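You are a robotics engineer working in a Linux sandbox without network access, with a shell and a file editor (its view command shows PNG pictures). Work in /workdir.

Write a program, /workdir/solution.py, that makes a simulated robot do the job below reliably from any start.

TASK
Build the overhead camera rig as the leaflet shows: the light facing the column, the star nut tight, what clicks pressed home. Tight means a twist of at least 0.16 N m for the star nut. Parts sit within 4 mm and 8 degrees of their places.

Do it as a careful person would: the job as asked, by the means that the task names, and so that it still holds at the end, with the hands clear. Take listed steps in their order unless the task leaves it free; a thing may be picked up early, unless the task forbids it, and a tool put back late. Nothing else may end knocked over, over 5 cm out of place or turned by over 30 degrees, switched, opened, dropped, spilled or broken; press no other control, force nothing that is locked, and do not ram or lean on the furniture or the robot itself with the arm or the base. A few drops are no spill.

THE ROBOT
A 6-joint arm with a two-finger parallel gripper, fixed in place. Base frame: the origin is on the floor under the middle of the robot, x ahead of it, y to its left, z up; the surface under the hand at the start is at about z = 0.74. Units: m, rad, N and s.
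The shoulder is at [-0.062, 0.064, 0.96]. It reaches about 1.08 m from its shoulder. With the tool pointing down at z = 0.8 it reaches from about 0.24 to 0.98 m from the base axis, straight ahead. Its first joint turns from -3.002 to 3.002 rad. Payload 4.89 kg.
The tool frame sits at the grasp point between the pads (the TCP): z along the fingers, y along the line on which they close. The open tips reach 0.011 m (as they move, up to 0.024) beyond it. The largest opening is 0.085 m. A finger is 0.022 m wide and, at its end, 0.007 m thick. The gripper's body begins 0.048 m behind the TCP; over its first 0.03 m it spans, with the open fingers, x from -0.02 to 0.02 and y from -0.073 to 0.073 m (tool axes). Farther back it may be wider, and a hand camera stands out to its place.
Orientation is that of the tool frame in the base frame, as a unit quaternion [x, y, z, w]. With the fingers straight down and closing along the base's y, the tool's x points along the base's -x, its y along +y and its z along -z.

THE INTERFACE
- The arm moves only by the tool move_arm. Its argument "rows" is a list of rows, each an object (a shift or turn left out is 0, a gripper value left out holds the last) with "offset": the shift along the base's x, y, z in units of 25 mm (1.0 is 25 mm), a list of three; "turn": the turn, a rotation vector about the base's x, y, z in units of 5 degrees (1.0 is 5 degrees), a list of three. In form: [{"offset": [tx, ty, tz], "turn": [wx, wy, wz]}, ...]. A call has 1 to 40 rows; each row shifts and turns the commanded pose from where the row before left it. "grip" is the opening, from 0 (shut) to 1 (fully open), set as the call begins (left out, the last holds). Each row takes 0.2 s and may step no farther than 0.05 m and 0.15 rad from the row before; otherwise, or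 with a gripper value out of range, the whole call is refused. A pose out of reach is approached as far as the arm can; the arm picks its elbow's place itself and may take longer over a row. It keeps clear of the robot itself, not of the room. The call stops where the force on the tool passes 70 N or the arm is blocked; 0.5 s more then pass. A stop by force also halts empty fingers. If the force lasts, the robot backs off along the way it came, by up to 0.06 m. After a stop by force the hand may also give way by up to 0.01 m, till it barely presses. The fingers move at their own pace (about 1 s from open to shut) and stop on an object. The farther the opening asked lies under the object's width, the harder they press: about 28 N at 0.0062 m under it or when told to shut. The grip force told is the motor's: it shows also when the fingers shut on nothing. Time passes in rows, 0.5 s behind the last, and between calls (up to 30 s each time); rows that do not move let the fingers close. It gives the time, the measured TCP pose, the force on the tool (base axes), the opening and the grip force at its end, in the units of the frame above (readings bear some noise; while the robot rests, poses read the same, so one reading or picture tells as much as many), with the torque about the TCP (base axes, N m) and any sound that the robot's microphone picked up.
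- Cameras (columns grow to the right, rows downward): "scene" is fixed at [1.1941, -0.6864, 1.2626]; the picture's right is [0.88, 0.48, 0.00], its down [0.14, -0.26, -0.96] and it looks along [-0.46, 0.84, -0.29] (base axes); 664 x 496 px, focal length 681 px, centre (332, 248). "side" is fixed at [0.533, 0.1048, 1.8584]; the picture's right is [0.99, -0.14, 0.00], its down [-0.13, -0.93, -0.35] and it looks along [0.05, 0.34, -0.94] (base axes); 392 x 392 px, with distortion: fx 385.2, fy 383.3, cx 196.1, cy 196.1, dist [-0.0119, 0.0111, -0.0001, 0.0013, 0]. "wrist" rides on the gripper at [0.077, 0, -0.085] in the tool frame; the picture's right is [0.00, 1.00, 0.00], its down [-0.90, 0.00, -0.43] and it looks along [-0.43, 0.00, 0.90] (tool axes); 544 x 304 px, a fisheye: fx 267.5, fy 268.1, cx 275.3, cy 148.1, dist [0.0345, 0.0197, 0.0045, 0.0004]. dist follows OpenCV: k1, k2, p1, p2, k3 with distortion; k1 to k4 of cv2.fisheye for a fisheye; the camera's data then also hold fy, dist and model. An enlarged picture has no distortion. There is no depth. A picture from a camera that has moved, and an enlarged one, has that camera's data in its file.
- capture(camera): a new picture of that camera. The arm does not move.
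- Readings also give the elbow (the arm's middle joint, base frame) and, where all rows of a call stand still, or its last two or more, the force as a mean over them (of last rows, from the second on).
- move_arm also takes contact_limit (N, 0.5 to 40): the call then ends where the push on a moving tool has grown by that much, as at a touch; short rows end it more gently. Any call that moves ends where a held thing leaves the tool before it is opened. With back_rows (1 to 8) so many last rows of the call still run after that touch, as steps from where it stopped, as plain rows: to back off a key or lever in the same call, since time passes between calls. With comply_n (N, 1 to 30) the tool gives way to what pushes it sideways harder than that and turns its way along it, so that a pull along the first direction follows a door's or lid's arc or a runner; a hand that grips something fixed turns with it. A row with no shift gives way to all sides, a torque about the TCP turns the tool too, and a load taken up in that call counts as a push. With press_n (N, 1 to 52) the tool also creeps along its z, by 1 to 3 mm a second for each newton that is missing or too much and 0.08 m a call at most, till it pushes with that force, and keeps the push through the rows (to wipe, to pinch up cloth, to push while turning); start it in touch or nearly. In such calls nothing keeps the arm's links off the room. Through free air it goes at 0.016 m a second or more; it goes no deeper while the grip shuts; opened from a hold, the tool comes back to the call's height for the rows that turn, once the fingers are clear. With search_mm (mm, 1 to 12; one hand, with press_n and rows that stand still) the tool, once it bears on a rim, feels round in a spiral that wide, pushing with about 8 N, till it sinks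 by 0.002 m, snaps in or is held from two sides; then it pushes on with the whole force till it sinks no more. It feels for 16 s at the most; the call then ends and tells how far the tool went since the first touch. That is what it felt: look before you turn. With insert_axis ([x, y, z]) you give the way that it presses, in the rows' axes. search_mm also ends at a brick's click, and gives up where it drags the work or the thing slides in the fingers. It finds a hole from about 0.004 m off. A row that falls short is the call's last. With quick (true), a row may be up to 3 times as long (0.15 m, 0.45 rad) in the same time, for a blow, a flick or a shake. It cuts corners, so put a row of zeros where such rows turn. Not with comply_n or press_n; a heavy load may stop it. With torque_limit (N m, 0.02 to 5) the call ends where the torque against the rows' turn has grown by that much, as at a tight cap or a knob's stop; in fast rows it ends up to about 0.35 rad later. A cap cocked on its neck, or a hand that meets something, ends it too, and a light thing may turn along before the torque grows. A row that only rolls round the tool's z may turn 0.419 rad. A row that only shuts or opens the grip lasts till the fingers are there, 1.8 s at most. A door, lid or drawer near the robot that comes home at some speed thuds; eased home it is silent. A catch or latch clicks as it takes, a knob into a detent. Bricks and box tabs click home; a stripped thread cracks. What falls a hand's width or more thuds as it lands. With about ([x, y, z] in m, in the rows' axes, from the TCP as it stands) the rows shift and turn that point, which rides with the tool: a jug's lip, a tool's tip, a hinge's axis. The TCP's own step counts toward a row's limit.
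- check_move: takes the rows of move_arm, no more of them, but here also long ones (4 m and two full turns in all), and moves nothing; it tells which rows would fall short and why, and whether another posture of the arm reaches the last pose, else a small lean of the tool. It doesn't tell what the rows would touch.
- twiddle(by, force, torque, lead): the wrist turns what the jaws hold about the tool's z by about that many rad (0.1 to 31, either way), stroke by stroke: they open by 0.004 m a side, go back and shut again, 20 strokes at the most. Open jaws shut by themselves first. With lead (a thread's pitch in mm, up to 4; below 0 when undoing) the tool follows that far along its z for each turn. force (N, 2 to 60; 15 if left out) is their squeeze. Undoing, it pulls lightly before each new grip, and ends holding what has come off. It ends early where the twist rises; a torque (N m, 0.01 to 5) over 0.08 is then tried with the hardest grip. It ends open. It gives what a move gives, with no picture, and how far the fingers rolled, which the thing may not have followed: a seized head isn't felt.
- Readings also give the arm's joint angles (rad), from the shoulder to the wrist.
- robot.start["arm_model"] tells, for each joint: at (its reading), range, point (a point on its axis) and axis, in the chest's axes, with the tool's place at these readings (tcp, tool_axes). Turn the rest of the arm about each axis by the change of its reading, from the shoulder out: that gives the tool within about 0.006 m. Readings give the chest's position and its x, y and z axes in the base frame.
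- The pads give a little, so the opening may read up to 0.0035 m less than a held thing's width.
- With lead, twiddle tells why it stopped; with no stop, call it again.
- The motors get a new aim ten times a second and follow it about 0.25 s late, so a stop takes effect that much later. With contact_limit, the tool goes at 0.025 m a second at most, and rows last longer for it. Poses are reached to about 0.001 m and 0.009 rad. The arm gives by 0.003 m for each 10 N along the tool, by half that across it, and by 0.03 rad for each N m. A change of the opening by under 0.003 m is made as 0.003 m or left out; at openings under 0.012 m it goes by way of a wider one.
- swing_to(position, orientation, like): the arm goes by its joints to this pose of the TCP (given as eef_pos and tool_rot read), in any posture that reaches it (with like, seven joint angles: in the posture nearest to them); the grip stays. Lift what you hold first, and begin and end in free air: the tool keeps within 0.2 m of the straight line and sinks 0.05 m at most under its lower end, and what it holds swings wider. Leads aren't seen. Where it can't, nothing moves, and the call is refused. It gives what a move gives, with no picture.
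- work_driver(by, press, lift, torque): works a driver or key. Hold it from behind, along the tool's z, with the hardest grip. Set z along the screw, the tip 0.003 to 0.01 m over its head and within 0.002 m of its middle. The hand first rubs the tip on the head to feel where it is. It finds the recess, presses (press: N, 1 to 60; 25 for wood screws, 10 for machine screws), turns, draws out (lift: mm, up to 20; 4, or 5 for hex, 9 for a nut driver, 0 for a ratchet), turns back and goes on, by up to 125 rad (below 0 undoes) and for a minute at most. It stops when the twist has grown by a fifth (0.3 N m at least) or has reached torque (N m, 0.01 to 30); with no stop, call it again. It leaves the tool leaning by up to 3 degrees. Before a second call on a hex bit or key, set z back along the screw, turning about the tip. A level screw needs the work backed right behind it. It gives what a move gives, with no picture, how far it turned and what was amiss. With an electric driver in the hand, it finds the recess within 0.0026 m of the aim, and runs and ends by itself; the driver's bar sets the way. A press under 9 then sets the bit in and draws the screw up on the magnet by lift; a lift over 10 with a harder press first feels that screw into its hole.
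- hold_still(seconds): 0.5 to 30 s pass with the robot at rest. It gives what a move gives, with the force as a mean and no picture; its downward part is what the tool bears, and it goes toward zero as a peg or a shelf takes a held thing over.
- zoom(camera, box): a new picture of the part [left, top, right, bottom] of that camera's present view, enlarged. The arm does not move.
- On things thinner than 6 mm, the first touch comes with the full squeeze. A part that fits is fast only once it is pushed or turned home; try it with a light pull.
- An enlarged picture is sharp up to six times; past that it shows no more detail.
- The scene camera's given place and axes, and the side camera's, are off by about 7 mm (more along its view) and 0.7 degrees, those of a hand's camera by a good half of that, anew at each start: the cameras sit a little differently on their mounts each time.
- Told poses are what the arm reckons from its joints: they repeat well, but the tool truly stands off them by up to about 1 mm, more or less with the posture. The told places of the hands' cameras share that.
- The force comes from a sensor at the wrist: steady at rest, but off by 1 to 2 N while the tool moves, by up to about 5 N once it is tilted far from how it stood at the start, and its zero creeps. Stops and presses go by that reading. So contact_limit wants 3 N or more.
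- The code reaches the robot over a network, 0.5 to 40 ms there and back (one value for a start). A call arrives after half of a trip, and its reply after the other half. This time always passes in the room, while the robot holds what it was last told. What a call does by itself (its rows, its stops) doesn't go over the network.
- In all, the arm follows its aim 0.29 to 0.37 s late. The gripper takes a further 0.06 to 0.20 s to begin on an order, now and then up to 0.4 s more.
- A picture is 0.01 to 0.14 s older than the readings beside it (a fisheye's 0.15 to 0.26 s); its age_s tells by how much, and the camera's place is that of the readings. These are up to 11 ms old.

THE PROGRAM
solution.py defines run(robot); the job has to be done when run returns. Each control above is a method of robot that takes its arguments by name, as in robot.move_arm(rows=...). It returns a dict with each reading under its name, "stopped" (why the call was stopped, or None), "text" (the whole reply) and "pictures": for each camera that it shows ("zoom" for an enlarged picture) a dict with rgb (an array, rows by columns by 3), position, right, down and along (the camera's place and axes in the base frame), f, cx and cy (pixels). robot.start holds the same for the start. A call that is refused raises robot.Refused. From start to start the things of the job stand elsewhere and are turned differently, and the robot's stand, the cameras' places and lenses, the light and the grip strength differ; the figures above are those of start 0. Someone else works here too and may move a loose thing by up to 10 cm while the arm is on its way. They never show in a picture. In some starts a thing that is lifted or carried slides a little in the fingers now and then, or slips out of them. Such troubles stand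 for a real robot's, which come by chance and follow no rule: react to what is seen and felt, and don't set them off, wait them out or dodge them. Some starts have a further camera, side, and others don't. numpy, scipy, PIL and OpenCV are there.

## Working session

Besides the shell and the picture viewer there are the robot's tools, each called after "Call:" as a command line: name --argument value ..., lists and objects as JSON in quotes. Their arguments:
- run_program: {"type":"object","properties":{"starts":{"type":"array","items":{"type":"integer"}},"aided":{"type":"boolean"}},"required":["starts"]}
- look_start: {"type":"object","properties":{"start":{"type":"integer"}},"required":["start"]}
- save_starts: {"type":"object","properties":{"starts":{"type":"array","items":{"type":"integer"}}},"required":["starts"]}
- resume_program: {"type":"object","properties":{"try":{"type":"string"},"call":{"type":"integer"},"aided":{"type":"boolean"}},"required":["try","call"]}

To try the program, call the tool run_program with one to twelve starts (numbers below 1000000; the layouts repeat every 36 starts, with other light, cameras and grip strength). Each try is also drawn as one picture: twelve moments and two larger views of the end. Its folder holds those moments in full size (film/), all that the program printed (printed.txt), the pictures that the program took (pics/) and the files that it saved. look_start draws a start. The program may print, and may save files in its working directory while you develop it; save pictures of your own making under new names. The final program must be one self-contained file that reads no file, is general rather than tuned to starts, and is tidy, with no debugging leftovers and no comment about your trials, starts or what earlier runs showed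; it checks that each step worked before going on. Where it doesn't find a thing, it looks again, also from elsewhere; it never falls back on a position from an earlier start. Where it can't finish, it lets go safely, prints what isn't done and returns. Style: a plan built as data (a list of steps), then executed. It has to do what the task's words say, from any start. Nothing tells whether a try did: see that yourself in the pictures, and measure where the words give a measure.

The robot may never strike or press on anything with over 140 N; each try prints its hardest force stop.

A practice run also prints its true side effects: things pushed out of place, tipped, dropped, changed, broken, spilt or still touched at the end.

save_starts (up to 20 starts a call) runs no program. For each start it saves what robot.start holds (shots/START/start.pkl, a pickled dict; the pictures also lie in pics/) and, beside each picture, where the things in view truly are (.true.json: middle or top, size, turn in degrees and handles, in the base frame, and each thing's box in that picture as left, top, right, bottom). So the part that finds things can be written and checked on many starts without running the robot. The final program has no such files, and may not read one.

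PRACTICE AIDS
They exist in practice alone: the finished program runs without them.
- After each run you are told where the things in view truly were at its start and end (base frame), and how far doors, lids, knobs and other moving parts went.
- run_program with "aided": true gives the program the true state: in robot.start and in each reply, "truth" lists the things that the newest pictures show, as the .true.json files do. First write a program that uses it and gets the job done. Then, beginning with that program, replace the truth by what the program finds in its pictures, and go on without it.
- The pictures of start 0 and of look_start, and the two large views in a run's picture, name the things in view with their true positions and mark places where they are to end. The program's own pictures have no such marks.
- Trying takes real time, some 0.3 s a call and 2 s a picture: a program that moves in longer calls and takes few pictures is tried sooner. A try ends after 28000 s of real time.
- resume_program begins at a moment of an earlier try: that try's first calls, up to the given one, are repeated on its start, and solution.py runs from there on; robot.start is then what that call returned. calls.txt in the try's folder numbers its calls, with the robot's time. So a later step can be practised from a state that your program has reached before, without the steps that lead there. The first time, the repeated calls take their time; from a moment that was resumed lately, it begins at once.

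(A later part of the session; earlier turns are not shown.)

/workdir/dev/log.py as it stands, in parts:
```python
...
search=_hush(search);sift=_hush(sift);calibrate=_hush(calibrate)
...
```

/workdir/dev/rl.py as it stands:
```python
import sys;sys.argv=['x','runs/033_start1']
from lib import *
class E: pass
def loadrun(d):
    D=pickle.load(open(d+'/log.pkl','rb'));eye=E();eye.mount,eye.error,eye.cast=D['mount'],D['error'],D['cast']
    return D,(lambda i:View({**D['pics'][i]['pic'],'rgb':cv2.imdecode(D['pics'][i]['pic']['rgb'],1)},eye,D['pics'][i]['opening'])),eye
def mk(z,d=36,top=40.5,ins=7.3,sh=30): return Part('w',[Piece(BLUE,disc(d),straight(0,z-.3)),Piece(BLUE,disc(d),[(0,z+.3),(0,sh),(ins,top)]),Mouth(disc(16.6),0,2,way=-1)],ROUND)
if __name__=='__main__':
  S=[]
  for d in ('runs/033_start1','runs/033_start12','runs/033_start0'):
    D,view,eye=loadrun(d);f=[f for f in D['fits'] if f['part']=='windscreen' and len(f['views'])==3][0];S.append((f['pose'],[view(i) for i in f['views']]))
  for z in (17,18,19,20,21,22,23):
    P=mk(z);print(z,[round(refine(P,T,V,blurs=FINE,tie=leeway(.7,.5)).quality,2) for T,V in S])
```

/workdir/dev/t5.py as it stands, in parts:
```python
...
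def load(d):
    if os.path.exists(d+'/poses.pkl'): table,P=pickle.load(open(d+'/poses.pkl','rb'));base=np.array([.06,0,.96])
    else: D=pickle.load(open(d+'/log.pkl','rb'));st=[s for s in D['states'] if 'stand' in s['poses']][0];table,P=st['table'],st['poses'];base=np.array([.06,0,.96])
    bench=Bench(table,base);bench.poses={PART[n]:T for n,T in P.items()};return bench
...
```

View /tmp/m.png

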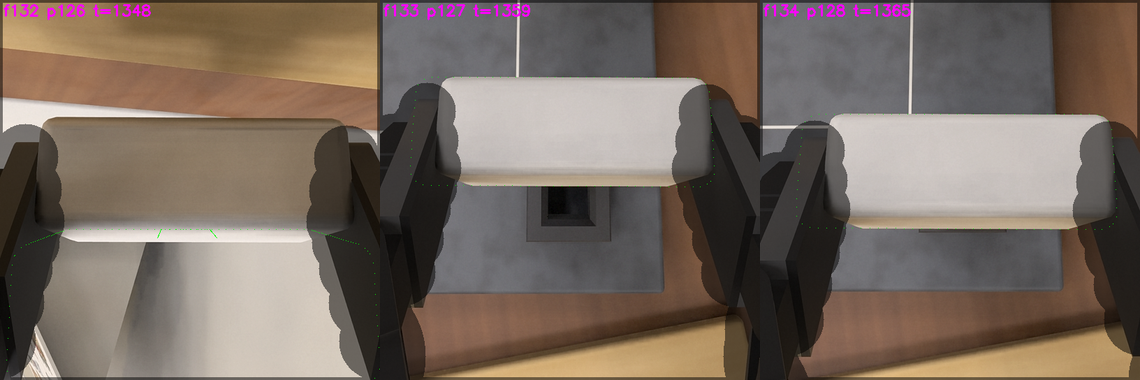

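```bash
cd /workdir; cat dev/log.py; cat dev/off.py; cat dev/sh.py; cat dev/e_vision.py
```

```text
_sw=[0];_LOG=[];_PICS=[];_FITS=[];_T=[0];_TRUTH={}
def _say(*a): _LOG.append(f'{_T[0]:6.1f} '+' '.join(str(x) for x in a))
np.set_printoptions(precision=2,suppress=True,linewidth=200)
_fu=Scout.follow_up
def _follow(self,base,views):
    g=self.bench.poses[base];_quiet[0]+=1
    try: r=_fu(self,base,views)
    finally: _quiet[0]-=1
    T=self.bench.poses[base];f=refine(base,T,views,self.bench.hiders(base),FINE[-1:],leeway(.01,.01))
    _say('   follow',base.name,r,(base.middle(T)-base.middle(g))/MM);return r
Scout.follow_up=_follow
class _Rb:
    def __init__(s,r): s.r=r;s.Refused=r.Refused;s.start=r.start;s.n=0
    def __getattr__(s,k):
        def f(**a):
            try: r=getattr(s.r,k)(**a)
            except s.r.Refused as e: _say('   REFUSED',k,str(e)[:200],_B[0].hand.q,np.delete(a.get('like',[0]*7),2));raise
            s.n+=1;_T[0]=r.get('time_s',_T[0])
            for t in r.get('truth') or []: _TRUTH[t['name']]=t
            extra=[l for l in r.get('text','').split('\n') if l.split(':')[0] not in('time_s','eef_pos','tool_rot','wrist_force','mean force','ft_torque','width','gripper_force','joint angles','elbow','chest position','chest axes','stopped') and not l.startswith(('joints allow','hardest press')) and not l.startswith('stopped in')]
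            if k=='zoom' and 'heard' in r['text']: _say('   zoom heard')
            extra=[l for l in extra if not l.startswith('stops so far')]
            if k not in('zoom','capture') and (extra or r['stopped'] or (k not in('swing_to','hold_still') and not _sw[0])):
                _say(f'   #{s.n}',k,{x:(np.round(v,3).tolist() if x!='rows' else len(v)) for x,v in a.items() if x not in('like','orientation','position','insert_axis')},np.array(r['eef_pos'])*1000,'F',np.array(r['wrist_force']),'M',r['ft_torque'],'w',r['width'],r['gripper_force'],(r['stopped'] or '').split('; the comm')[0],' | '.join(extra)[:300])
            return r
        return f
_view_init=View.__init__
def _vi(self,picture,eye,opening):
    _view_init(self,picture,eye,opening);self.id=len(_PICS)
    _PICS.append(dict(pic={**picture,'rgb':cv2.imencode('.png',picture['rgb'])[1]},opening=opening,t=_T[0],truth=dict(_TRUTH)))
View.__init__=_vi
_refine=refine;_quiet=[0]
def refine(part,guess,views,hiders=Solids(),*a,**k):
    f=_refine(part,guess,views,hiders,*a,**k)
    if not _quiet[0]:
        d=f.pose@inv(guess)
        _say('  fit',len(_FITS),part.name,[v.id for v in views],f'q={f.quality:.2f} n={f.shown:.0f} moved',(part.middle(f.pose)-part.middle(guess))/MM,np.degrees(rotvec(d[:3,:3])),'at',part.middle(f.pose)/MM,f'tilt {np.degrees(angle_between(f.pose[:3,2],Z)):.1f}')
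        _FITS.append(dict(part=part.name,guess=guess,pose=f.pose,views=[v.id for v in views],q=f.quality,hiders=(hiders.poses,hiders.halves,hiders.rounds),error=views[0].eye.error))
    return f
def _hush(fn):
    def g(*a,**k):
        _quiet[0]+=1
        try: return fn(*a,**k)
        finally: _quiet[0]-=1
    return g
search=_hush(search);sift=_hush(sift);calibrate=_hush(calibrate)
def _trace(cls,name):
    fn=getattr(cls,name)
    def g(self,*a,**k):
        x=a[0] if a else None;x=getattr(x,'part',x)
        _say('>',name,getattr(x,'name',''),f'#{_R[0].n}')
        try: r=fn(self,*a,**k)
        except Setback as e: _say('! Setback in',name,e);raise
        if name in('sits','measure_seat'): _say('  ',name,r,*([np.array(self.misfit(a[0],self.bench.poses[a[0].part]))*(1e3,1e3,57.3,57.3)] if name=='sits' else []))
        elif name=='identify': _say('   poses',{p.name[:4]:(p.middle(T)/MM).round().astype(int).tolist() for p,T in self.poses.items()})
        elif name in('lower','slip_on','press'): _say('   height',round(self.height(a[0])/MM,1),self.hand.clicks,self.hand.pops)
        return r
    setattr(cls,name,g)
for _n in 'free_early drag leave take set_down line_up lower slip_on press tamp secure screw set_aside clear_for advance review'.split(): _trace(Builder,_n)
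for _n in 'explore look_around locate measure_stand measure_seat sits'.split(): _trace(Scout,_n)
_pt=plan_transfer
def plan_transfer(hand,bench,part,*a,**k):
    r=_pt(hand,bench,part,*a,**k)
    _say('   transfer',part.name,round(r.cost,2),'w',r.width,'z',r.hold[:3,2],'at',r.hold[:3,3]/MM,'stop',None if r.stopover is None else ((inv(bench.table)@r.stopover)[:3,3]/MM,r.stopover[2,:3]));return r
_ps=plan_shift
def plan_shift(hand,bench,u,w):
    r=_ps(hand,bench,u,w)
    if r: d=inv(bench.table)@r.way[-1];e=inv(bench.table)@bench.poses[STAND];_say('   shift',e[:2,3]/MM,np.degrees(np.arctan2(e[1,0],e[0,0])).round(),'->',d[:2,3]/MM,np.degrees(np.arctan2(d[1,0],d[0,0])).round(),[p.name for p in r.blockers])
    return r
_lv=light_vote
def light_vote(*a): r=_lv(*a);_say('   light vote',round(r,2));return r
_cl=Scout.check_load
def _check(self,*a):
    g=self.hand.load.grip;_quiet[0]+=1
    try: v=_cl(self,*a)
    finally: _quiet[0]-=1
    h=self.hand;refine(h.load.part,h.tool@h.load.grip,[v],self.bench.hiders(),FINE[-1:],leeway(.01,.01))
    _say('   load',round(h.pull,1),'N moved',(h.load.part.middle(h.load.grip)-h.load.part.middle(g))/MM,np.degrees(rotvec(h.load.grip[:3,:3]@g[:3,:3].T)));return v
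Scout.check_load=_check
_trace(Bench,'identify')
_swing=Hand.swing
def _sg(self,q):
    _sw[0]=1
    try: r=_swing(self,q)
    finally: _sw[0]=0
    if not r: _say('   SHORT',self.q,q)
    return r
Hand.swing=_sg
_run=run;_R=[];_B=[]
_binit=Builder.__init__
def _bi(self,robot): _B.append(self);_binit(self,robot)
Builder.__init__=_bi
_STATES=[];_STATE=None
_PARTS={p.name:p for p in LOOSE+BOARDS+[STAND]}
_pr=Builder.proceed
def _proceed(b):
    h=b.hand;st=b.__dict__.get('_restore',1) and _STATE
    if st:
        b._restore=0;P=_PARTS;b.bench.table=st['table'];b.bench.poses={P[k]:T for k,T in st['poses'].items()};b.bench.rig=[P[k] for k in st['rig']];b.fast={P[k] for k in st['fast']}
        b.planned_for=st['planned'];h.load=st['load'] and Load(P[st['load'][0]],*st['load'][1:]);h.clicks,h.pops=st['clicks'];h.eye.mount,h.eye.error,h.eye.cast=st['eye'];h.rest();h.idle=st['idle'];h.rng.bit_generator.state=st['rng'];_R[0].n=st['call']+1
    _STATES.append(dict(call=_R[0].n,t=_T[0],table=b.bench.table,poses={p.name:T for p,T in b.bench.poses.items()},rig=[p.name for p in b.bench.rig],fast=[p.name for p in b.fast],planned=b.planned_for,
        load=h.load and (h.load.part.name,*h.load[1:]),clicks=(h.clicks,h.pops),eye=(h.eye.mount,h.eye.error,h.eye.cast),idle=h.idle,rng=h.rng.bit_generator.state,q=h.q,width=h.width,
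        start={**_R[0].start,'pictures':{k:{**p,'rgb':p['rgb'].shape} for k,p in _R[0].start['pictures'].items()}}))
    _say('= state',len(_STATES)-1,'call',_R[0].n)
    try: return _pr(b)
    except Setback: raise
    except Exception:
        import traceback;print(traceback.format_exc()[-700:]);_say('! CRASH',traceback.format_exc());raise
Builder.proceed=_proceed
def run(robot):
    import traceback
    _R.append(_Rb(robot))
    if _STATE:
        s=_STATE['start'];_R[0].start={**s,'pictures':{k:{**p,'rgb':np.full(p['rgb'],128,np.uint8)} for k,p in s['pictures'].items()}}
    try: _run(_R[0])
    except SystemExit: pass
    except Exception: print(traceback.format_exc()[-900:])
    finally:
        b=_B[0];open('log.txt','w').write('\n'.join(_LOG)+'\n')
        pickle.dump(dict(states=_STATES,pics=_PICS,fits=_FITS,mount=b.hand.eye.mount,error=b.hand.eye.error,cast=b.hand.eye.cast,table=b.bench.table,poses={p.name:T for p,T in b.bench.poses.items()},start={k:v for k,v in _R[0].start.items() if k!='pictures'}),open('log.pkl','wb'))
        print('cpu',round(time.process_time()))
from rl import *
import types
def mk(d,k):
    D,view,eye=loadrun(d);st=D['states'][k]
    s=st['start'];s={**s,'pictures':{n:{**p,'rgb':np.full(p['rgb'],128,np.uint8)} for n,p in s['pictures'].items()}}
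    h=Hand(types.SimpleNamespace(start=s));P={p.name:p for p in LOOSE+BOARDS+[STAND]}
    b=Bench(st['table'],h.arm.base);b.poses={P[k]:T for k,T in st['poses'].items()};b.rig=[P[k] for k in st['rig']]
    h.q=st['q'];h.tool=h.arm.tool(h.q);h.width=st['width'];h.eye.mount,h.eye.error,h.eye.cast=st['eye']
    return h,b,D,view
# usage: sh.py run_dir out cols scale item...   item = pID (picture) or fID (fit, all its views) or fID:k
from lib import *
d=sys.argv[1];D=pickle.load(open(d+'/log.pkl','rb'))
class E: pass
eye=E();eye.mount,eye.error,eye.cast=D['mount'],D['error'],D['cast']
PART={p.name:p for p in LOOSE+BOARDS+[STAND,TABLE]}
def view(i):
    P=D['pics'][i];return View({**P['pic'],'rgb':cv2.imdecode(P['pic']['rgb'],1)},eye,P['opening'])
if __name__=='__main__':
    ims=[]
    for it in sys.argv[4:]:
        if it[0]=='p': ids,items=[int(it[1:])],[]
        else:
            f=D['fits'][int(it[1:].split(':')[0])];ids=f['views'] if ':' not in it else [f['views'][int(it.split(':')[1])]];items=[(PART[f['part']],f['pose'])]
        for i in ids:
            im=overlay(view(i),items).copy();cv2.putText(im,f'{it} p{i} t={D["pics"][i]["t"]:.0f}',(5,22),0,0.7,(255,0,255),2);ims.append(Image.fromarray(im))
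    mont(ims,'/tmp/m.png',int(sys.argv[2]),float(sys.argv[3]))
# ---------------------------------------------------------------- pictures

def camera_pose(picture):
    axes = np.array([picture['right'], picture['down'], picture['along']]).T
    return pose(Rotation.from_matrix(axes).as_matrix(), picture['position'])


def pixels(picture, points):
    """Where points in a camera's own axes show in its picture, pinhole or fisheye."""
    flat = points[..., :2] / np.maximum(points[..., 2:], 1e-3)
    if picture.get('model') == 'fisheye':
        angle = np.arctan(np.linalg.norm(flat, axis=-1, keepdims=True))
        flat = unit(flat) * angle * np.polyval(np.r_[picture['dist'][::-1], 1], angle ** 2)
    return flat * picture['f'] + (picture['cx'], picture['cy'])


def colour_cast(pictures):
    """The colour that grey things have in these pictures, with a mean of one."""
    rgb = np.concatenate([picture[::6, ::6].reshape(-1, 3) for picture in pictures]) + 1.0
    rgb = rgb[(rgb.max(axis=1) < 250) & (rgb.max(axis=1) > 70)]
    rgb /= rgb.mean(axis=1, keepdims=True)
    return np.median(rgb[np.ptp(rgb, axis=1) < 0.36], axis=0)


def colour_maps(rgb, cast):
    """For each of COLOURS, how well each pixel agrees with it (0 to 255)."""
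    smooth = cv2.GaussianBlur(rgb.astype(np.float32), (0, 0), 1.0)
    burnt = ramp(smooth.min(axis=-1), 215, 245)
    r, g, b = np.moveaxis(smooth / cast.astype(np.float32) + 12, -1, 0)
    top = np.maximum(np.maximum(r, g), b)
    warm, redness, level = np.log(r / b), np.log(r / g), top / max(np.percentile(top[::4, ::4], 85), 150)
    grey = np.maximum(ramp(warm, 0.36, 0.2) * ramp(warm, -0.42, -0.28), burnt)
    pine = ramp(warm, 0.25, 0.4) * ramp(redness, 0.36, 0.26) * ramp(warm - redness, 0.75, 0.6)
    maps = {BLACK: ramp(np.abs(warm), 0.55, 0.35) * ramp(level, 0.62, 0.42),
            SLATE: ramp(warm, 0.06, -0.04) * ramp(warm, -0.5, -0.35) * ramp(level, 0.2, 0.32),
            METAL: np.maximum(grey * ramp(level, 0.3, 0.5), 0.5 * ramp(warm, 0.1, 0.25) * ramp(warm, 1.0, 0.8)),
            WHITE: grey * ramp(level, 0.55, 0.8),
            RED: ramp(redness, 0.6, 0.8),
            BLUE: ramp(warm, -0.35, -0.55),
            YELLOW: ramp(warm - redness, 0.55, 0.75) * ramp(redness, 0.5, 0.38),
            PINE: pine,
            TEAK: ramp(warm, 0.3, 0.45) * ramp(redness, 0.24, 0.34) * ramp(redness, 0.8, 0.6)}
    return (255 * np.stack([0 * top] + [maps[colour] for colour in COLOURS])).astype(np.uint8)


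class Eye:
    """What is known of the hand camera: its told place on the tool, that place's error, its colour cast."""

    def __init__(self, picture, tool):
        self.lens, self.mount = picture, inv(tool) @ camera_pose(picture)
        self.error, self.cast = np.zeros(6), colour_cast([picture['rgb']])


class View:
    """An enlarged picture of the hand camera, and the maps that are read from it."""
    HEADINGS = 8

    def __init__(self, picture, eye, opening):
        self.picture, self.eye, self.rgb, self.told = picture, eye, picture['rgb'], camera_pose(picture)
        self.f, self.centre = picture['f'], np.array([picture['cx'], picture['cy']]) - 0.5
        self.size = np.array(self.rgb.shape[1::-1])
        self.clear = np.ones(self.rgb.shape[:2], np.uint8)
        balls = finger_balls(opening)
        centres = carry(inv(nudged(eye.mount, eye.error)), balls[:, :3])
        for spot, radius in zip(self.project(centres), (balls[:, 3] + 3 * MM) * self.f / centres[:, 2]):
            cv2.circle(self.clear, (int(spot[0]), int(spot[1])), int(radius), 0, -1)
        self.clear[:4] = self.clear[-4:] = self.clear[:, :4] = self.clear[:, -4:] = 0

    @property
    def camera(self):
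        return nudged(self.told, self.eye.error)

    @cached_property
    def shade(self):
        return cv2.GaussianBlur(1.5 * np.log(self.rgb.astype(np.float32) + 60), (0, 0), 1.0)

    @cached_property
    def colours(self):
        return colour_maps(self.rgb, self.eye.cast)

    @cached_property
    def edge_distances(self):
        """For each heading of an edge, every pixel's distance to the nearest such edge."""
        dx, dy = ((cv2.Sobel(self.shade, cv2.CV_32F, *order) * 1000 / 8).astype(np.int16) for order in ((1, 0), (0, 1)))
        strength = np.hypot(dx, dy)
        channel = strength.argmax(axis=-1)[..., None]
        dx, dy = (np.take_along_axis(d, channel, -1)[..., 0] for d in (dx, dy))
        floor = max(16, 3 * np.median(strength.max(axis=-1)))
        edges = cv2.Canny(dx, dy, floor, 1.8 * floor, L2gradient=True) > 0
        heading = np.arctan2(-dx.astype(np.float32), dy) / np.pi * self.HEADINGS
        maps = []
        for k in range(self.HEADINGS):
            near = np.abs((heading - k + self.HEADINGS / 2) % self.HEADINGS - self.HEADINGS / 2) < 1
            maps.append(np.minimum(cv2.distanceTransform(np.uint8(~(edges & near)), cv2.DIST_L2, 3), 255))
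        return np.array(maps, np.uint8)

    def project(self, points):
        """Pixels of points given in the camera's axes."""
        return points[..., :2] / np.maximum(points[..., 2:], 0.01) * self.f + self.centre.astype(points.dtype)

    def cells(self, spots):
        """Rows and columns of pixels; what lies outside the picture falls on its border."""
        return (np.clip(spots[..., 1] + 0.5, 0, self.size[1] - 1).astype(np.intp),
                np.clip(spots[..., 0] + 0.5, 0, self.size[0] - 1).astype(np.intp))

    def cells_of(self, points):
        return self.cells(self.project(carry(inv(self.camera), points)))

    def nearest_edges(self, points, tangents, bright, blur):
        """Looks across each model edge (camera axes) for the picture's edge: its pixel, its normal, how good it is."""
        spots = self.project(points)
        along = unit(self.project(points + tangents * 1e-4) - spots)
        across = along[:, ::-1] * (1, -1)
        sigma = np.maximum(blur * self.f / points[:, 2:], 0.8)
        steps = np.arange(-int(2.5 * sigma.mean()) - 3, int(2.5 * sigma.mean()) + 4)
        lines = spots[:, None] + steps[:, None] * across[:, None]
        profile = sum(cv2.remap(self.shade, (lines + k * along[:, None]).astype(np.float32), None, cv2.INTER_LINEAR,
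                                borderMode=cv2.BORDER_REPLICATE) for k in (-2, 0, 2)) / 3
        slope = (profile[:, 2:] - profile[:, :-2]) / 2
        sign = np.sign(((self.project(points + bright * 1e-4) - spots) * across).sum(axis=1, keepdims=True))
        slope = np.where(sign != 0, np.maximum(sign * slope.sum(axis=-1), 0), np.linalg.norm(slope, axis=-1))
        before, peak, after = slope[:, :-2], slope[:, 1:-1], slope[:, 2:]
        offset = steps[2:-2] + np.clip((before - after) / (2 * (before - 2 * peak + after) - 1e-9), -1, 1)
        strength = ((peak > before) & (peak >= after)) * peak ** 2 / (peak ** 2 + (0.03 * max(1, blur / MM)) ** 2)
        worth = strength * np.exp(-0.5 * (offset / sigma) ** 2)
        best = np.arange(len(spots)), worth.argmax(axis=1)
        return spots + offset[best][:, None] * across, across, worth[best]


def likeness(part, poses, views, blur):
    """How well each of many poses explains the views' edges, within `blur`, and their colours (0 to 1)."""
    edge_sum, colour_sum, edge_count, colour_count = np.zeros((4, len(poses)))
    n = part.SKETCH_EDGES
    for view in views:
        relative = (inv(view.camera) @ poses).astype(np.float32)
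        middles = part.middle(relative)
        margin = part.radius * view.f / np.maximum(middles[:, 2:], 0.05) / 2
        framed = np.flatnonzero((np.abs(view.project(middles) - view.size / 2) < view.size / 2 + margin).all(axis=1))
        for chunk in np.array_split(framed, 1 + len(framed) // 2000) if len(framed) else ():
            points, colours = part.sketches(inv(relative[chunk])[:, :3, 3])
            spots = view.project(carry(relative[chunk], points))
            along = spots[:, n:2 * n] - spots[:, :n]
            heading = np.rint(np.arctan2(along[..., 1], along[..., 0]) * (view.HEADINGS / np.pi)).astype(np.intp) % view.HEADINGS
            cells = view.cells(spots[:, :n])
            off = view.edge_distances[(heading, *cells)] * (middles[chunk, 2:] / view.f / blur).astype(np.float32)
            clear = view.clear[cells]
            edge_sum[chunk] += (np.exp(-0.5 * off * off) * clear).sum(axis=1)
            edge_count[chunk] += clear.sum(axis=1)
            cells = view.cells(spots[:, 2 * n:])
            clear = view.clear[cells]
            colour_sum[chunk] += (view.colours[(colours, *cells)] * clear).sum(axis=1) / 255
            colour_count[chunk] += clear.sum(axis=1)
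    return edge_sum / (edge_count + 0.4 * n) * colour_sum / (colour_count + 2)


def matches(part, T, view, shift, blur, hiders):
    """The part's edge points that show in a view, with the picture's edges near them."""
    camera = nudged(view.camera, np.r_[shift, 0, 0, 0])
    relative = inv(camera) @ T
    seen, outline = part.seen_edges(inv(relative)[:3, 3])
    keep = np.flatnonzero(view.clear[view.cells(view.project(carry(relative, part.points[seen])))])
    keep = keep[::1 + len(keep) // 350]
    keep = keep[~hiders.hide(carry(T, part.points[seen[keep]] + part.lift[seen[keep]]), camera[:3, 3])]
    if len(keep) < 12:
        return None
    seen, rot = seen[keep], relative[:3, :3]
    points, tangents = carry(relative, part.points[seen]), part.tangents[seen] @ rot.T
    spots, across, worth = view.nearest_edges(points, tangents, part.bright[seen] @ rot.T, blur)
    planes = unit(np.c_[across, -(across * (spots - view.centre)).sum(axis=1) / view.f])
    weight = np.where(outline[keep], 1, 0.5) * np.linalg.norm(np.cross(tangents, unit(points)), axis=1)
    by_part = np.c_[planes @ rot, np.cross(part.points[seen], planes @ rot)]
    return (planes * points).sum(axis=1), by_part, -np.c_[planes, np.cross(points, planes)], worth, weight


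def colour_match(part, T, views, hiders):
    agree = total = 0
    for view in views:
        seen, facing = part.seen_skin((inv(T) @ view.camera)[:3, 3])
        points = carry(T, part.skin[seen] + part.normals[seen] * 0.2 * MM)
        cells = view.cells_of(points)
        weight = facing * view.clear[cells] * ~hiders.hide(points, view.camera[:3, 3])
        agree, total = agree + weight @ view.colours[(part.colours[seen], *cells)] / 255, total + weight.sum()
    return agree / (total + 1)


Fit = namedtuple('Fit', 'pose quality shown', defaults=[0])  # shown: how many edge points were in view
COARSE, FINE = np.array([3, 3, 2, 2, 1.5, 1, 1, 0.7, 0.5, 0.5]) * MM, np.array([1.5, 1, 0.7, 0.5, 0.4, 0.3, 0.3]) * MM


def leeway(shift, degrees, axes=np.eye(3)):
    """Weights that tie a pose to its guess: how far it may shift (mm) along and turn about the given axes."""
    turn = np.kron(np.eye(2), axes)
    return turn @ np.diag(np.r_[np.ones(3) * shift * MM, np.radians(np.ones(3) * degrees)] ** -2) @ turn.T


FLAT = leeway((30, 30, 0.3), (0.1, 0.1, 5))


def refine(part, guess, views, hiders=Solids(), blurs=COARSE, tie=leeway(10, 15), calibrating=False):
    """Fits the part's edges to the views. Each view but the last may be slightly shifted, as the arm's readings are."""
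    T, shifts, eye = guess, np.zeros((len(views), 3)), views[0].eye
    hiders = hiders.between(part.middle(guess), part.radius + 0.02, [view.camera[:3, 3] for view in views])
    for blur in blurs:
        H, g = np.zeros((12 + shifts.size,) * 2), np.zeros(12 + shifts.size)
        drift = inv(guess) @ T
        H[:6, :6], g[:6] = tie, tie @ np.r_[drift[:3, 3], rotvec(drift[:3, :3])]
        H[6:12, 6:12] = leeway(5, 0.6) if calibrating else leeway(1e-3, 1e-4)
        g[6:12] = calibrating * H[6:12, 6:12] @ eye.error
        stiffness = np.repeat(np.r_[np.full(len(views) - 1, 0.4), 0.4 if calibrating else 0.02] * MM, 3) ** -2
        H[12:, 12:], g[12:] = np.diag(stiffness), stiffness * shifts.ravel()
        found = total = 0
        for k, view in enumerate(views):
            match = matches(part, T, view, shifts[k], blur, hiders)
            if match is None:
                continue
            off, by_part, by_camera, worth, weight = match
            J = np.c_[by_part, by_camera, by_camera[:, :3]]
            W = J.T * worth * weight * min(1, 60 / len(off)) / (0.6 * blur) ** 2
            columns = np.r_[:12, 12 + 3 * k:15 + 3 * k]
            H[np.ix_(columns, columns)] += W @ J
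            g[columns] += W @ off
            found, total = found + worth @ weight, total + weight.sum()
        step = -np.linalg.solve(H, g)
        T, shifts = nudged(T, step[:6]), shifts + step[12:].reshape(-1, 3)
        if calibrating:
            eye.error = eye.error + step[6:12]
    return Fit(T, found / (total + 10) * np.sqrt(colour_match(part, T, views, hiders)), total)


def levelled(T):
    """The pose stood flat on the table."""
    return pose(frame(Z, T[:3, 0]), (*T[:2, 3], TABLE_HEIGHT))


def calibrate(guess, views, rng):
    """Finds the hand camera's error together with the stand's pose."""
    eye, best, error = views[0].eye, Fit(guess, 0), np.zeros(6)
    for scatter in (0, 1, 1, 1, 1, 0.6, 0.6, 0.3, 0.3):
        eye.error = error + rng.normal(size=6) * scatter * (3, 3, 6, 3, 3, 3) * MM
        fit = refine(STAND, levelled(best.pose), views, blurs=np.r_[6 * MM, 5 * MM, 4 * MM, COARSE], tie=FLAT, calibrating=True)
        if fit.quality > best.quality:
            best, error = fit, eye.error
    eye.error = error
    return refine(STAND, levelled(best.pose), views, blurs=FINE, tie=FLAT, calibrating=True)


def distinct(part, poses, scores, count, apart_by):
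    """Indices of the best poses, no two of them alike."""
    order = np.argsort(-scores)[:4000]
    middles, rot = part.middle(poses[order]), poses[order, :3, :3]
    alive, chosen = scores[order] > 0.4 * scores.max(), []
    while alive.any() and len(chosen) < count:
        k = alive.argmax()
        chosen.append(order[k])
        alike = np.einsum('nij,sij->ns', rot, rot[k] @ part.symmetries[:, :3, :3]).max(axis=1) > 1 + 2 * np.cos(0.5)
        alive &= ~(alike & (np.linalg.norm(middles - middles[k], axis=1) < apart_by))
    return np.array(chosen, int)


def search(part, views, feet, rng, hiders=Solids(), count=8):
    """The part's best fits to the views among poses that rest at these points (n, 3)."""
    views = [view for view in views if view.clear[view.cells_of(feet)].any()]
    turns, starts = max(18, int(part.radius / 4 / MM)), []
    for rest in part.rests:
        about = max(1, int(np.ceil(turns / part.turns))) if abs(rest[2, 2]) > 0.99 else turns
        rot = spin(Z, np.arange(about) * 2 * np.pi / about / (part.turns if about < turns else 1)) @ rest
        at_origin = part.laid(rot, np.zeros((about, 3)))
        middles = feet + part.middle(at_origin[0])
        spots = feet[promising(part, views, middles) & (hiders.distance(middles) > 0)]
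        for some in np.array_split(spots, 1 + len(spots) * about // 40000):
            poses = shifted(np.tile(at_origin, (len(some), 1, 1)), np.repeat(some, about, axis=0))
            starts.append(poses[np.argsort(-likeness(part, poses, views, 4 * MM))[:2500]])
    return sift(part, np.concatenate(starts), views, rng, hiders, count)


def scattered(part, T, rng, shift, degrees, axes=np.eye(3), count=6000):
    """Random poses around T, shifted (mm) along and turned about the given axes through the part's middle."""
    size = rng.random((count, 1))
    turn = Rotation.from_rotvec(rng.normal(size=(count, 3)) * size * np.radians(degrees) @ axes.T).as_matrix()
    rot = turn @ T[:3, :3]
    return pose(rot, part.middle(T) + rng.normal(size=(count, 3)) * size * shift * MM @ axes.T - rot @ part.centre)


def sift(part, poses, views, rng, hiders, count):
    """The best fits that grow from many rough poses."""
    if len(poses):
        poses = poses[distinct(part, poses, likeness(part, poses, views, 4 * MM), 6 * count, 0.012)]
    if not len(poses):
        return []
    for size, blur in ((4, 3), (4, 2.5), (3, 2), (2, 1.5), (1.5, 1.2), (1, 1)):
        scale = size * MM * np.r_[1, 1, 1, [1 / part.radius] * 3]
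        steps = rng.normal(size=(len(poses), 50, 6)) * scale * rng.random((len(poses), 50, 1))
        steps[:, 0] = 0
        turn = Rotation.from_rotvec(1.5 * steps[..., 3:].reshape(-1, 3)).as_matrix().reshape(len(poses), -1, 3, 3)
        rot = turn @ poses[:, None, :3, :3]
        trials = pose(rot, part.middle(poses)[:, None] + steps[..., :3] - rot @ part.centre)
        scores = likeness(part, trials.reshape(-1, 4, 4), views, blur * MM).reshape(len(poses), -1)
        poses = trials[np.arange(len(poses)), scores.argmax(axis=1)]
    best = distinct(part, poses, scores.max(axis=1), count, 0.008)
    return sorted((refine(part, T, views, hiders, COARSE[3:]) for T in poses[best]), key=lambda fit: -fit.quality)


def promising(part, views, middles):
    """Which points have some of the part's colours, and an edge, near them in the views that show them."""
    good, shown = np.zeros((2, len(middles)))
    for view in views:
        cells = view.cells_of(middles)
        scale = view.f / np.linalg.norm(middles - view.camera[:3, 3], axis=1)
        coloured = np.uint8(view.colours[np.unique(part.colours)].max(axis=0) > 160)
        near_colour = cv2.distanceTransform(1 - cv2.erode(coloured, np.ones((3, 3))), cv2.DIST_L2, 3)[cells] < 10 * MM * scale
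        near_edge = view.edge_distances[(slice(None), *cells)].min(axis=0) < 0.7 * part.radius * scale
        good, shown = good + near_colour * near_edge * view.clear[cells], shown + view.clear[cells]
    return good > 0.5 * shown


def light_vote(T, views, hiders):
    """Positive if the views show the light's yellow dots on its -x face, negative if on the other; 0 if they don't tell."""
    vote = 0
    for view in views:
        eye = view.camera[:3, 3]
        facing = unit(eye - LIGHT.middle(T)) @ T[:3, 0]
        points = carry(T, MM * grid([10.5 * np.sign(facing)], np.linspace(-21, 21, 25), np.linspace(52, 78, 16)))
        cells = view.cells_of(points)
        shown = (view.clear[cells] > 0) & ~hiders.hide(points, eye)
        if abs(facing) > 0.25 and shown.mean() > 0.5:
            red, _, blue = view.rgb[cells][shown].T + 12.0
            dotted = np.ptp(np.percentile(np.log(red / blue), (25, 90))) > 0.2
            vote += -facing if dotted else 0.6 * facing
    return vote


def find_table(pictures, base):
    """The frame of the table in front of the robot (x along the wall, y toward it), from where pictures show wood."""
    cell, half = 0.01, 130
    axis = np.arange(-half, half + 1) * cell
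    plane = np.stack(np.broadcast_arrays(axis[None], axis[:, None], TABLE_HEIGHT), axis=-1)
    wood = np.zeros(plane.shape[:2], np.float32)
    for picture in pictures:
        maps = colour_maps(picture['rgb'], colour_cast([picture['rgb']])).astype(np.float32) / 255
        evidence = np.maximum(maps[TEAK], 0.3 * maps[PINE]) - np.maximum(maps[WHITE], maps[METAL] > 0.6)
        spots = pixels(picture, carry(inv(camera_pose(picture)), plane)).astype(np.float32)
        wood += cv2.remap(evidence, spots, None, cv2.INTER_LINEAR)
    length, depth = np.rint(np.ptp(TABLE.corners, axis=0)[:2] / cell).astype(int)
    best = -np.inf, None
    for degrees in range(360):
        warp = cv2.getRotationMatrix2D((half, half), degrees, 1)
        level = cv2.warpAffine(np.clip(wood, -1, 1), warp, wood.shape)
        score = (2 * cv2.boxFilter(level, -1, (length, depth), normalize=False)
                 - cv2.boxFilter(level, -1, (length + 12, depth + 12), normalize=False))
        rot = spin(Z, np.radians(degrees))
        offset = plane - base @ rot
        score[(np.abs(offset[..., 0]) > 0.5) | (offset[..., 1] < 0.3) | (offset[..., 1] > 1.0)] = -np.inf
        if score.max() > best[0]:
            best = score.max(), pose(rot, rot @ (plane.reshape(-1, 3)[score.argmax()] - TABLE.centre * (1, 1, 0)))
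    return Fit(best[1], best[0] / (length * depth))
```

```bash
cd /workdir; cat dev/rl.py; cat dev/sl.py; grep -n -B3 -A3 "load .* moved" runs/047_start73/log.txt | tail -60 | cut -c1-220
```

```text
import sys;sys.argv=['x','runs/033_start1']
from lib import *
class E: pass
def loadrun(d):
    D=pickle.load(open(d+'/log.pkl','rb'));eye=E();eye.mount,eye.error,eye.cast=D['mount'],D['error'],D['cast']
    return D,(lambda i:View({**D['pics'][i]['pic'],'rgb':cv2.imdecode(D['pics'][i]['pic']['rgb'],1)},eye,D['pics'][i]['opening'])),eye
def mk(z,d=36,top=40.5,ins=7.3,sh=30): return Part('w',[Piece(BLUE,disc(d),straight(0,z-.3)),Piece(BLUE,disc(d),[(0,z+.3),(0,sh),(ins,top)]),Mouth(disc(16.6),0,2,way=-1)],ROUND)
if __name__=='__main__':
  S=[]
  for d in ('runs/033_start1','runs/033_start12','runs/033_start0'):
    D,view,eye=loadrun(d);f=[f for f in D['fits'] if f['part']=='windscreen' and len(f['views'])==3][0];S.append((f['pose'],[view(i) for i in f['views']]))
  for z in (17,18,19,20,21,22,23):
    P=mk(z);print(z,[round(refine(P,T,V,blurs=FINE,tie=leeway(.7,.5)).quality,2) for T,V in S])
import sys,re,pickle,numpy as np
for d in sys.argv[1:]:
    try: L=open(d+'/log.txt').read().split('\n');D=pickle.load(open(d+'/log.pkl','rb'))
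    except: continue
    Ti=np.linalg.inv(D['table']);part='';moves=[];t0=0
    for l in L:
        m=re.search(r'> take (.*?) #',l)
        if m: part=m.group(1);moves=[];told=False
        if "'grip': 0.0}" in l or "'grip': 0.365" in l: t0=float(l.split()[0])
        m=re.search(r'load (\S+) N moved \[(.*?)\] \[(.*?)\]',l)
        if m:
            a=np.array([float(x) for x in m.group(2).split()]);r=[float(x) for x in m.group(3).split()]
            moves.append(a.round().astype(int).tolist())
            if np.linalg.norm(a)>5.5: print(d[5:],part,'slide',len(moves),moves[-1],round(r[1]),f't+{float(l.split()[0])-t0:.0f}')
        if 'left the tool' in l and part!='windscreen' and not told:
            p=np.array([float(x) for x in re.search(r'\} \[(.*?)\]',l).group(1).split()])/1000
            print(d[5:],part,'LEFT',moves,f't+{float(l.split()[0])-t0:.0f}',((Ti@np.r_[p,1])[:3]*1000).round());told=True
574:1258.7    load 0.2 N moved [ 0.52  0.24 -0.25] [-0.03 -0.56 -0.04]
575-1258.7   fit 120 microphone [114] q=0.54 n=85 moved [ 1.2   0.55 -0.09] [ 0.07  0.05 -0.  ] at [654.02 531.5  961.44] tilt 1.5
576-1260.0    #649 move_arm {'rows': 1} [ 655.5  528.9 1024.5] F [-0.8 -0.4 -0.4] M [0.06, -0.13, -0.01] w 0.0319 3.5  
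577-1260.9    #650 move_arm {'rows': 1} [ 656.   530.2 1025.7] F [-1.5 -0.8 -0.7] M [0.1, -0.2, -0.01] w 0.0319 2.4  
578-1260.9 > slip_on windscreen #650
579-1262.8    #651 move_arm {'rows': 6, 'contact_limit': 5} [ 656.3  530.6 1018.8] F [-1.2 -0.3 -0.2] M [0.03, -0.18, 0.01] w 0.0319 3.2  
580-1263.8   fit 121 windscreen [115] q=0.39 n=84 moved [-0. -0.  0.] [ 0. -0.  0.] at [ 655.57  531.32 1008.21] tilt 1.7
581:1263.8    load 0.2 N moved [ 0.06  0.04 -0.18] [0.01 0.59 0.06]
582-1266.2    #654 move_arm {'rows': 6, 'contact_limit': 5} [ 656.3  530.9 1015.5] F [-1.6 -0.3 -0.8] M [0.06, -0.15, 0.01] w 0.0319 2.9 stopped in row 6: the force on the tool changed by as much as was asked 
583-1267.2   fit 122 windscreen [116] q=0.39 n=80 moved [-0. -0. -0.] [-0. -0.  0.] at [ 655.25  531.25 1005.83] tilt 5.3
584:1267.2    load 0.5 N moved [ 0.24 -0.05 -0.72] [-0.2  -6.26  0.05]
585-1268.7    #657 move_arm {'rows': 2} [ 655.6  529.8 1015.4] F [-1.3  1.3 -0.6] M [0.09, -0.21, 0.01] w 0.0319 3.0  
586-1270.6    #658 move_arm {'rows': 6, 'contact_limit': 5} [ 655.1  529.5 1009.7] F [-1.7  0.5  0. ] M [0.03, -0.19, 0.0] w 0.0319 3.1  
587-1271.7   fit 123 windscreen [117] q=0.36 n=81 moved [-0. -0.  0.] [ 0. -0. -0.] at [ 654.65  530.56 1000.23] tilt 4.0
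588:1271.7    load -0.0 N moved [ 0.15  0.04 -0.51] [-0.09  1.24 -0.06]
589-1272.9    #661 move_arm {'rows': 1} [ 655.2  529.1 1009.4] F [-2.4  2.3 -0.6] M [0.1, -0.17, 0.0] w 0.0319 3.6  
590-1274.8    #662 move_arm {'rows': 6, 'contact_limit': 5} [ 655.   528.9 1002.5] F [-1.6  0.5  1.1] M [0.07, -0.11, 0.0] w 0.0319 3.1  
591-1275.9   fit 124 windscreen [118] q=0.34 n=82 moved [-0. -0.  0.] [ 0. -0. -0.] at [654.11 529.95 992.79] tilt 1.8
592:1275.9    load -1.0 N moved [-0.06 -0.34  0.25] [ 0.03  2.44 -0.04]
593-1275.9    height 1.4 0 0
594-1277.6    #665 move_arm {'rows': 1, 'grip': 0.588} [ 655.   528.9 1002.4] F [-1.1  0.1  0.6] M [-0.02, -0.17, 0.0] w 0.0496 0.0  
595-1279.3    #666 move_arm {'rows': 5} [ 655.8  527.4 1052.2] F [-1.   0.  -1.2] M [-0.01, -0.13, 0.0] w 0.0496 0.0  
--
627-1345.5    #702 move_arm {'rows': 1, 'grip': 0.0} [920.7 239.8 770.8] F [-1.6  0.2  0.5] M [-0.01, -0.06, 0.03] w 0.0559 40.4  
628-1347.4    #703 move_arm {'rows': 6, 'contact_limit': 15} [920.6 239.8 795.4] F [-1.  -1.  -0.6] M [0.09, -0.05, 0.13] w 0.0559 40.6  
629-1348.4   fit 132 light [126] q=0.59 n=46 moved [-0. -0. -0.] [-0. -0.  0.] at [944.19 228.22 799.95] tilt 82.2
630:1348.4    load 1.8 N moved [ -5.92  -0.26 -18.59] [ 0.12  7.43 -0.42]
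631-1348.4 > line_up light #705
632-1357.8    #709 move_arm {'rows': 3, 'contact_limit': 8} [770.2 461.7 854.8] F [-1.8  0.1  5. ] M [-0.09, 0.07, 0.0] w 0.0559 40.6  
633-1358.9   fit 133 light [127] q=0.77 n=64 moved [-0. -0. -0.] [ 0. -0. -0.] at [762.2  470.32 826.32] tilt 2.2
634:1358.9    load -3.8 N moved [13.57 -1.66 14.44] [-1.24 -1.84 -0.61]
635-1360.7    #712 move_arm {'rows': 3, 'contact_limit': 8} [761.8 457.5 863.5] F [ 0.2  1.3 -0.5] M [-0.15, 0.07, 0.06] w 0.0559 40.4  
636-1364.3    #714 move_arm {'rows': 4, 'contact_limit': 8} [783.4 447.  854.8] F [-0.7  0.2  0. ] M [-0.08, -0.06, -0.06] w 0.0559 40.5  
637-1365.3   fit 134 light [128] q=0.75 n=65 moved [-0. -0.  0.] [-0.  0. -0.] at [774.43 455.95 826.99] tilt 0.1
638:1365.3    load 1.5 N moved [ 0.25 -0.09 -0.23] [ 0.03 -0.02  0.04]
639-1365.3   fit 135 stand [128] q=0.59 n=91 moved [0.28 0.01 0.77] [ 0.06 -0.08 -0.  ] at [674.93 500.37 763.24] tilt 0.0
640-1366.6    #717 move_arm {'rows': 1} [784.6 446.5 854.2] F [-2.6  0.8 11.4] M [-0.02, 0.12, -0.02] w 0.0559 40.4  
641-1367.5    #718 move_arm {'rows': 1} [784.2 446.3 854.2] F [-4.3  0.1 23.4] M [-0.05, 0.3, 0.01] w 0.0559 41.0  
--
655-1409.2 > set_down  #728
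656-1411.7    #729 move_arm {'rows': 4, 'contact_limit': 8} [780.6 440.6 870.5] F [ 0.1  0.3 -0.2] M [-0.08, 0.03, 0.02] w 0.0559 40.8  
657-1417.5   fit 136 light [129] q=0.75 n=64 moved [ 0. -0. -0.] [0. 0. 0.] at [793.45 315.91 810.82] tilt 0.7
658:1417.5    load 1.4 N moved [-3.05  0.45  3.51] [ 0.49 -0.66  0.07]
659-1420.6   fit 137 light [130] q=0.74 n=64 moved [ 0. -0. -0.] [0. 0. 0.] at [793.84 315.24 815.44] tilt 0.3
660:1420.6    load 1.3 N moved [-0.15  0.05  0.45] [0.05 0.13 0.04]
661-1422.2    #737 move_arm {'rows': 3} [794.4 302.9 831.3] F [0.5 1.  0.3] M [-0.23, 0.13, 0.04] w 0.0559 40.2  
662-1423.2    #738 move_arm {'rows': 1} [794.5 302.9 831. ] F [0.8 0.9 0.4] M [-0.22, 0.18, 0.07] w 0.0559 39.8  
663-1425.0    #739 move_arm {'rows': 15, 'contact_limit': 3} [794.6 302.7 828.4] F [0.1 0.7 2.2] M [-0.21, 0.07, -0.02] w 0.0559 40.5 stopped in row 7: the force on the tool changed by as much as was asked 
--
683-1462.7    #763 move_arm {'rows': 1, 'grip': 0.0} [792.2 308.3 822.7] F [0.1 0.  0.9] M [-0.08, 0.09, 0.0] w 0.0559 41.3  
684-1464.6    #764 move_arm {'rows': 6, 'contact_limit': 15} [792.2 308.2 847.7] F [-0.1  0.4 -0.1] M [-0.11, 0.07, -0.03] w 0.0559 40.4  
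685-1465.7   fit 143 light [136] q=0.62 n=82 moved [-0.  0. -0.] [-0. -0.  0.] at [791.95 312.73 816.46] tilt 0.3
686:1465.7    load 0.3 N moved [ 0.11 -0.65  0.21] [ 0.05 -0.12 -0.46]
687-1465.7 > line_up light #766
688-1472.0    #769 move_arm {'rows': 4, 'contact_limit': 8} [778.2 452.4 857.2] F [-0.2 -0.2 -0.1] M [-0.01, -0.01, -0.01] w 0.0559 41.0  
689-1473.0   fit 144 light [137] q=0.73 n=83 moved [ 0.  0. -0.] [-0.  0. -0.] at [775.62 456.37 825.52] tilt 0.9
690:1473.0    load 0.4 N moved [-0.46  0.66  0.5 ] [0.11 0.63 0.31]
691-1473.0   fit 145 stand [137] q=0.59 n=74 moved [0.27 0.12 0.49] [ 0.03 -0.04 -0.05] at [674.92 500.49 762.45] tilt 0.1
692-1474.3    #772 move_arm {'rows': 1} [776.9 452.  852.4] F [-0.5  0.2 -0.6] M [-0.03, -0.02, -0.03] w 0.0559 40.9  
693-1475.2    #773 move_arm {'rows': 1} [776.9 451.9 852.2] F [-0.3  0.1 -0.3] M [-0.05, 0.0, -0.01] w 0.0559 41.0  
```

```bash
cd /workdir; cat > dev/cl.py <<'EOF'
# lists every check_load with its change in the world frame
import sys,re,pickle,numpy as np
from scipy.spatial.transform import Rotation
n={}
for d in sys.argv[1:]:
    try: L=open(d+'/log.txt').read().split('\n');D=pickle.load(open(d+'/log.pkl','rb'))
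    except: continue
    k=0
    for i,l in enumerate(L):
        if '> take' in l: k=0
        m=re.search(r'load (\S+) N moved \[(.*?)\] \[(.*?)\]',l)
        if m:
            k+=1
            f=re.search(r'fit (\d+) (.*?) \[(\d+)\] q=(\S+) n=(\d+)',L[i-1])
            if not f: continue
            a=np.array([float(x) for x in m.group(2).split()]);r=[float(x) for x in m.group(3).split()]
            P=D['pics'][int(f.group(3))]['pic'];R=np.array([P['right'],P['down'],P['along']]).T@D['mount'][:3,:3].T
            n[f.group(2)]=n.get(f.group(2),0)+1
            if np.linalg.norm(a)>4 and f.group(2)!='windscreen': print(d[5:],f.group(2),'k',k,'f'+f.group(1),'tool',a.round().astype(int),'world',(R@a).round().astype(int),'rot',round(r[1]),'q',f.group(4),'n',f.group(5))
print(n)
EOF
python3 dev/cl.py runs/03[3-9]_* runs/04*
```

```text
033_start16 camera k 2 f69 tool [0 0 7] world [ 0  0 -7] rot 0 q 0.62 n 145
034_start16 silver column k 1 f80 tool [ 5  1 11] world [ -2   0 -12] rot -1 q 0.52 n 116
035_start10 counterweight k 1 f119 tool [ 0  0 14] world [ -1   0 -14] rot 0 q 0.73 n 117
035_start15 camera k 2 f18 tool [ 0  0 -4] world [1 2 4] rot -7 q 0.53 n 258
035_start6 counterweight k 1 f70 tool [0 0 6] world [ 0  0 -6] rot 0 q 0.75 n 123
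036_start12 counterweight k 2 f89 tool [3 0 4] world [ 0  1 -5] rot 0 q 0.84 n 120
036_start12 light k 1 f164 tool [ -2   0 -22] world [ 6  6 21] rot 4 q 0.52 n 77
036_start12 light k 2 f165 tool [ 2  0 23] world [ 14  15 -10] rot -3 q 0.67 n 102
037_start10 light k 2 f138 tool [-4  1  3] world [ 0  2 -4] rot 1 q 0.82 n 113
037_start10 light k 4 f141 tool [-4 -2  2] world [-2  4  0] rot 0 q 0.79 n 112
037_start15 silver column k 1 f55 tool [4 1 9] world [ -2   0 -10] rot -1 q 0.46 n 111
037_start15 camera k 2 f109 tool [-1  0  6] world [ 1  0 -6] rot 1 q 0.69 n 146
038_start37 light k 1 f136 tool [-10   0  10] world [ -1   0 -14] rot -8 q 0.85 n 148
038_start42 silver column k 1 f26 tool [ 2 -1 14] world [  2   1 -14] rot 1 q 0.51 n 125
038_start44 battery k 2 f107 tool [12  0 15] world [ -9  -8 -15] rot 11 q 0.74 n 47
038_start44 battery k 3 f108 tool [-13  -1  12] world [11  9 -9] rot -13 q 0.76 n 110
038_start44 battery k 2 f116 tool [-12   1  28] world [  3   4 -30] rot 2 q 0.67 n 109
038_start44 battery k 2 f124 tool [-3  0 11] world [  1   0 -12] rot 1 q 0.70 n 87
038_start44 battery k 2 f132 tool [ 6  0 -8] world [5 5 8] rot -3 q 0.64 n 72
039_start44 battery k 1 f0 tool [-5  0  8] world [-5 -1 -9] rot 3 q 0.63 n 72
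040_start44 battery k 1 f0 tool [-5  0  8] world [-4 -1 -8] rot 3 q 0.63 n 72
040_start44 battery k 1 f7 tool [14  0 14] world [  0   0 -20] rot 8 q 0.80 n 100
043_start45 light k 2 f160 tool [-6  1  5] world [-1  3 -7] rot 3 q 0.86 n 112
045_start39 boom k 2 f36 tool [2 0 5] world [ 2 -1 -5] rot -7 q 0.74 n 213
045_start46 camera k 2 f12 tool [ 0 -1  5] world [-1  0 -5] rot 2 q 0.71 n 142
047_start73 light k 1 f132 tool [ -6   0 -19] world [-8  4 17] rot 7 q 0.59 n 46
047_start73 light k 2 f133 tool [14 -2 14] world [-13  15  -3] rot -2 q 0.77 n 64
047_start73 light k 4 f136 tool [-3  0  4] world [ 0  0 -5] rot -1 q 0.75 n 64
047_start80 camera k 2 f76 tool [2 0 5] world [ 0  0 -5] rot -1 q 0.68 n 136
047_start80 battery k 1 f86 tool [-11   1  12] world [  0   1 -16] rot 0 q 0.80 n 92
{'black column': 129, 'silver column': 123, 'boom': 131, 'star nut': 194, 'counterweight': 136, 'camera': 166, 'battery': 173, 'microphone': 150, 'windscreen': 319, 'light': 261}
```

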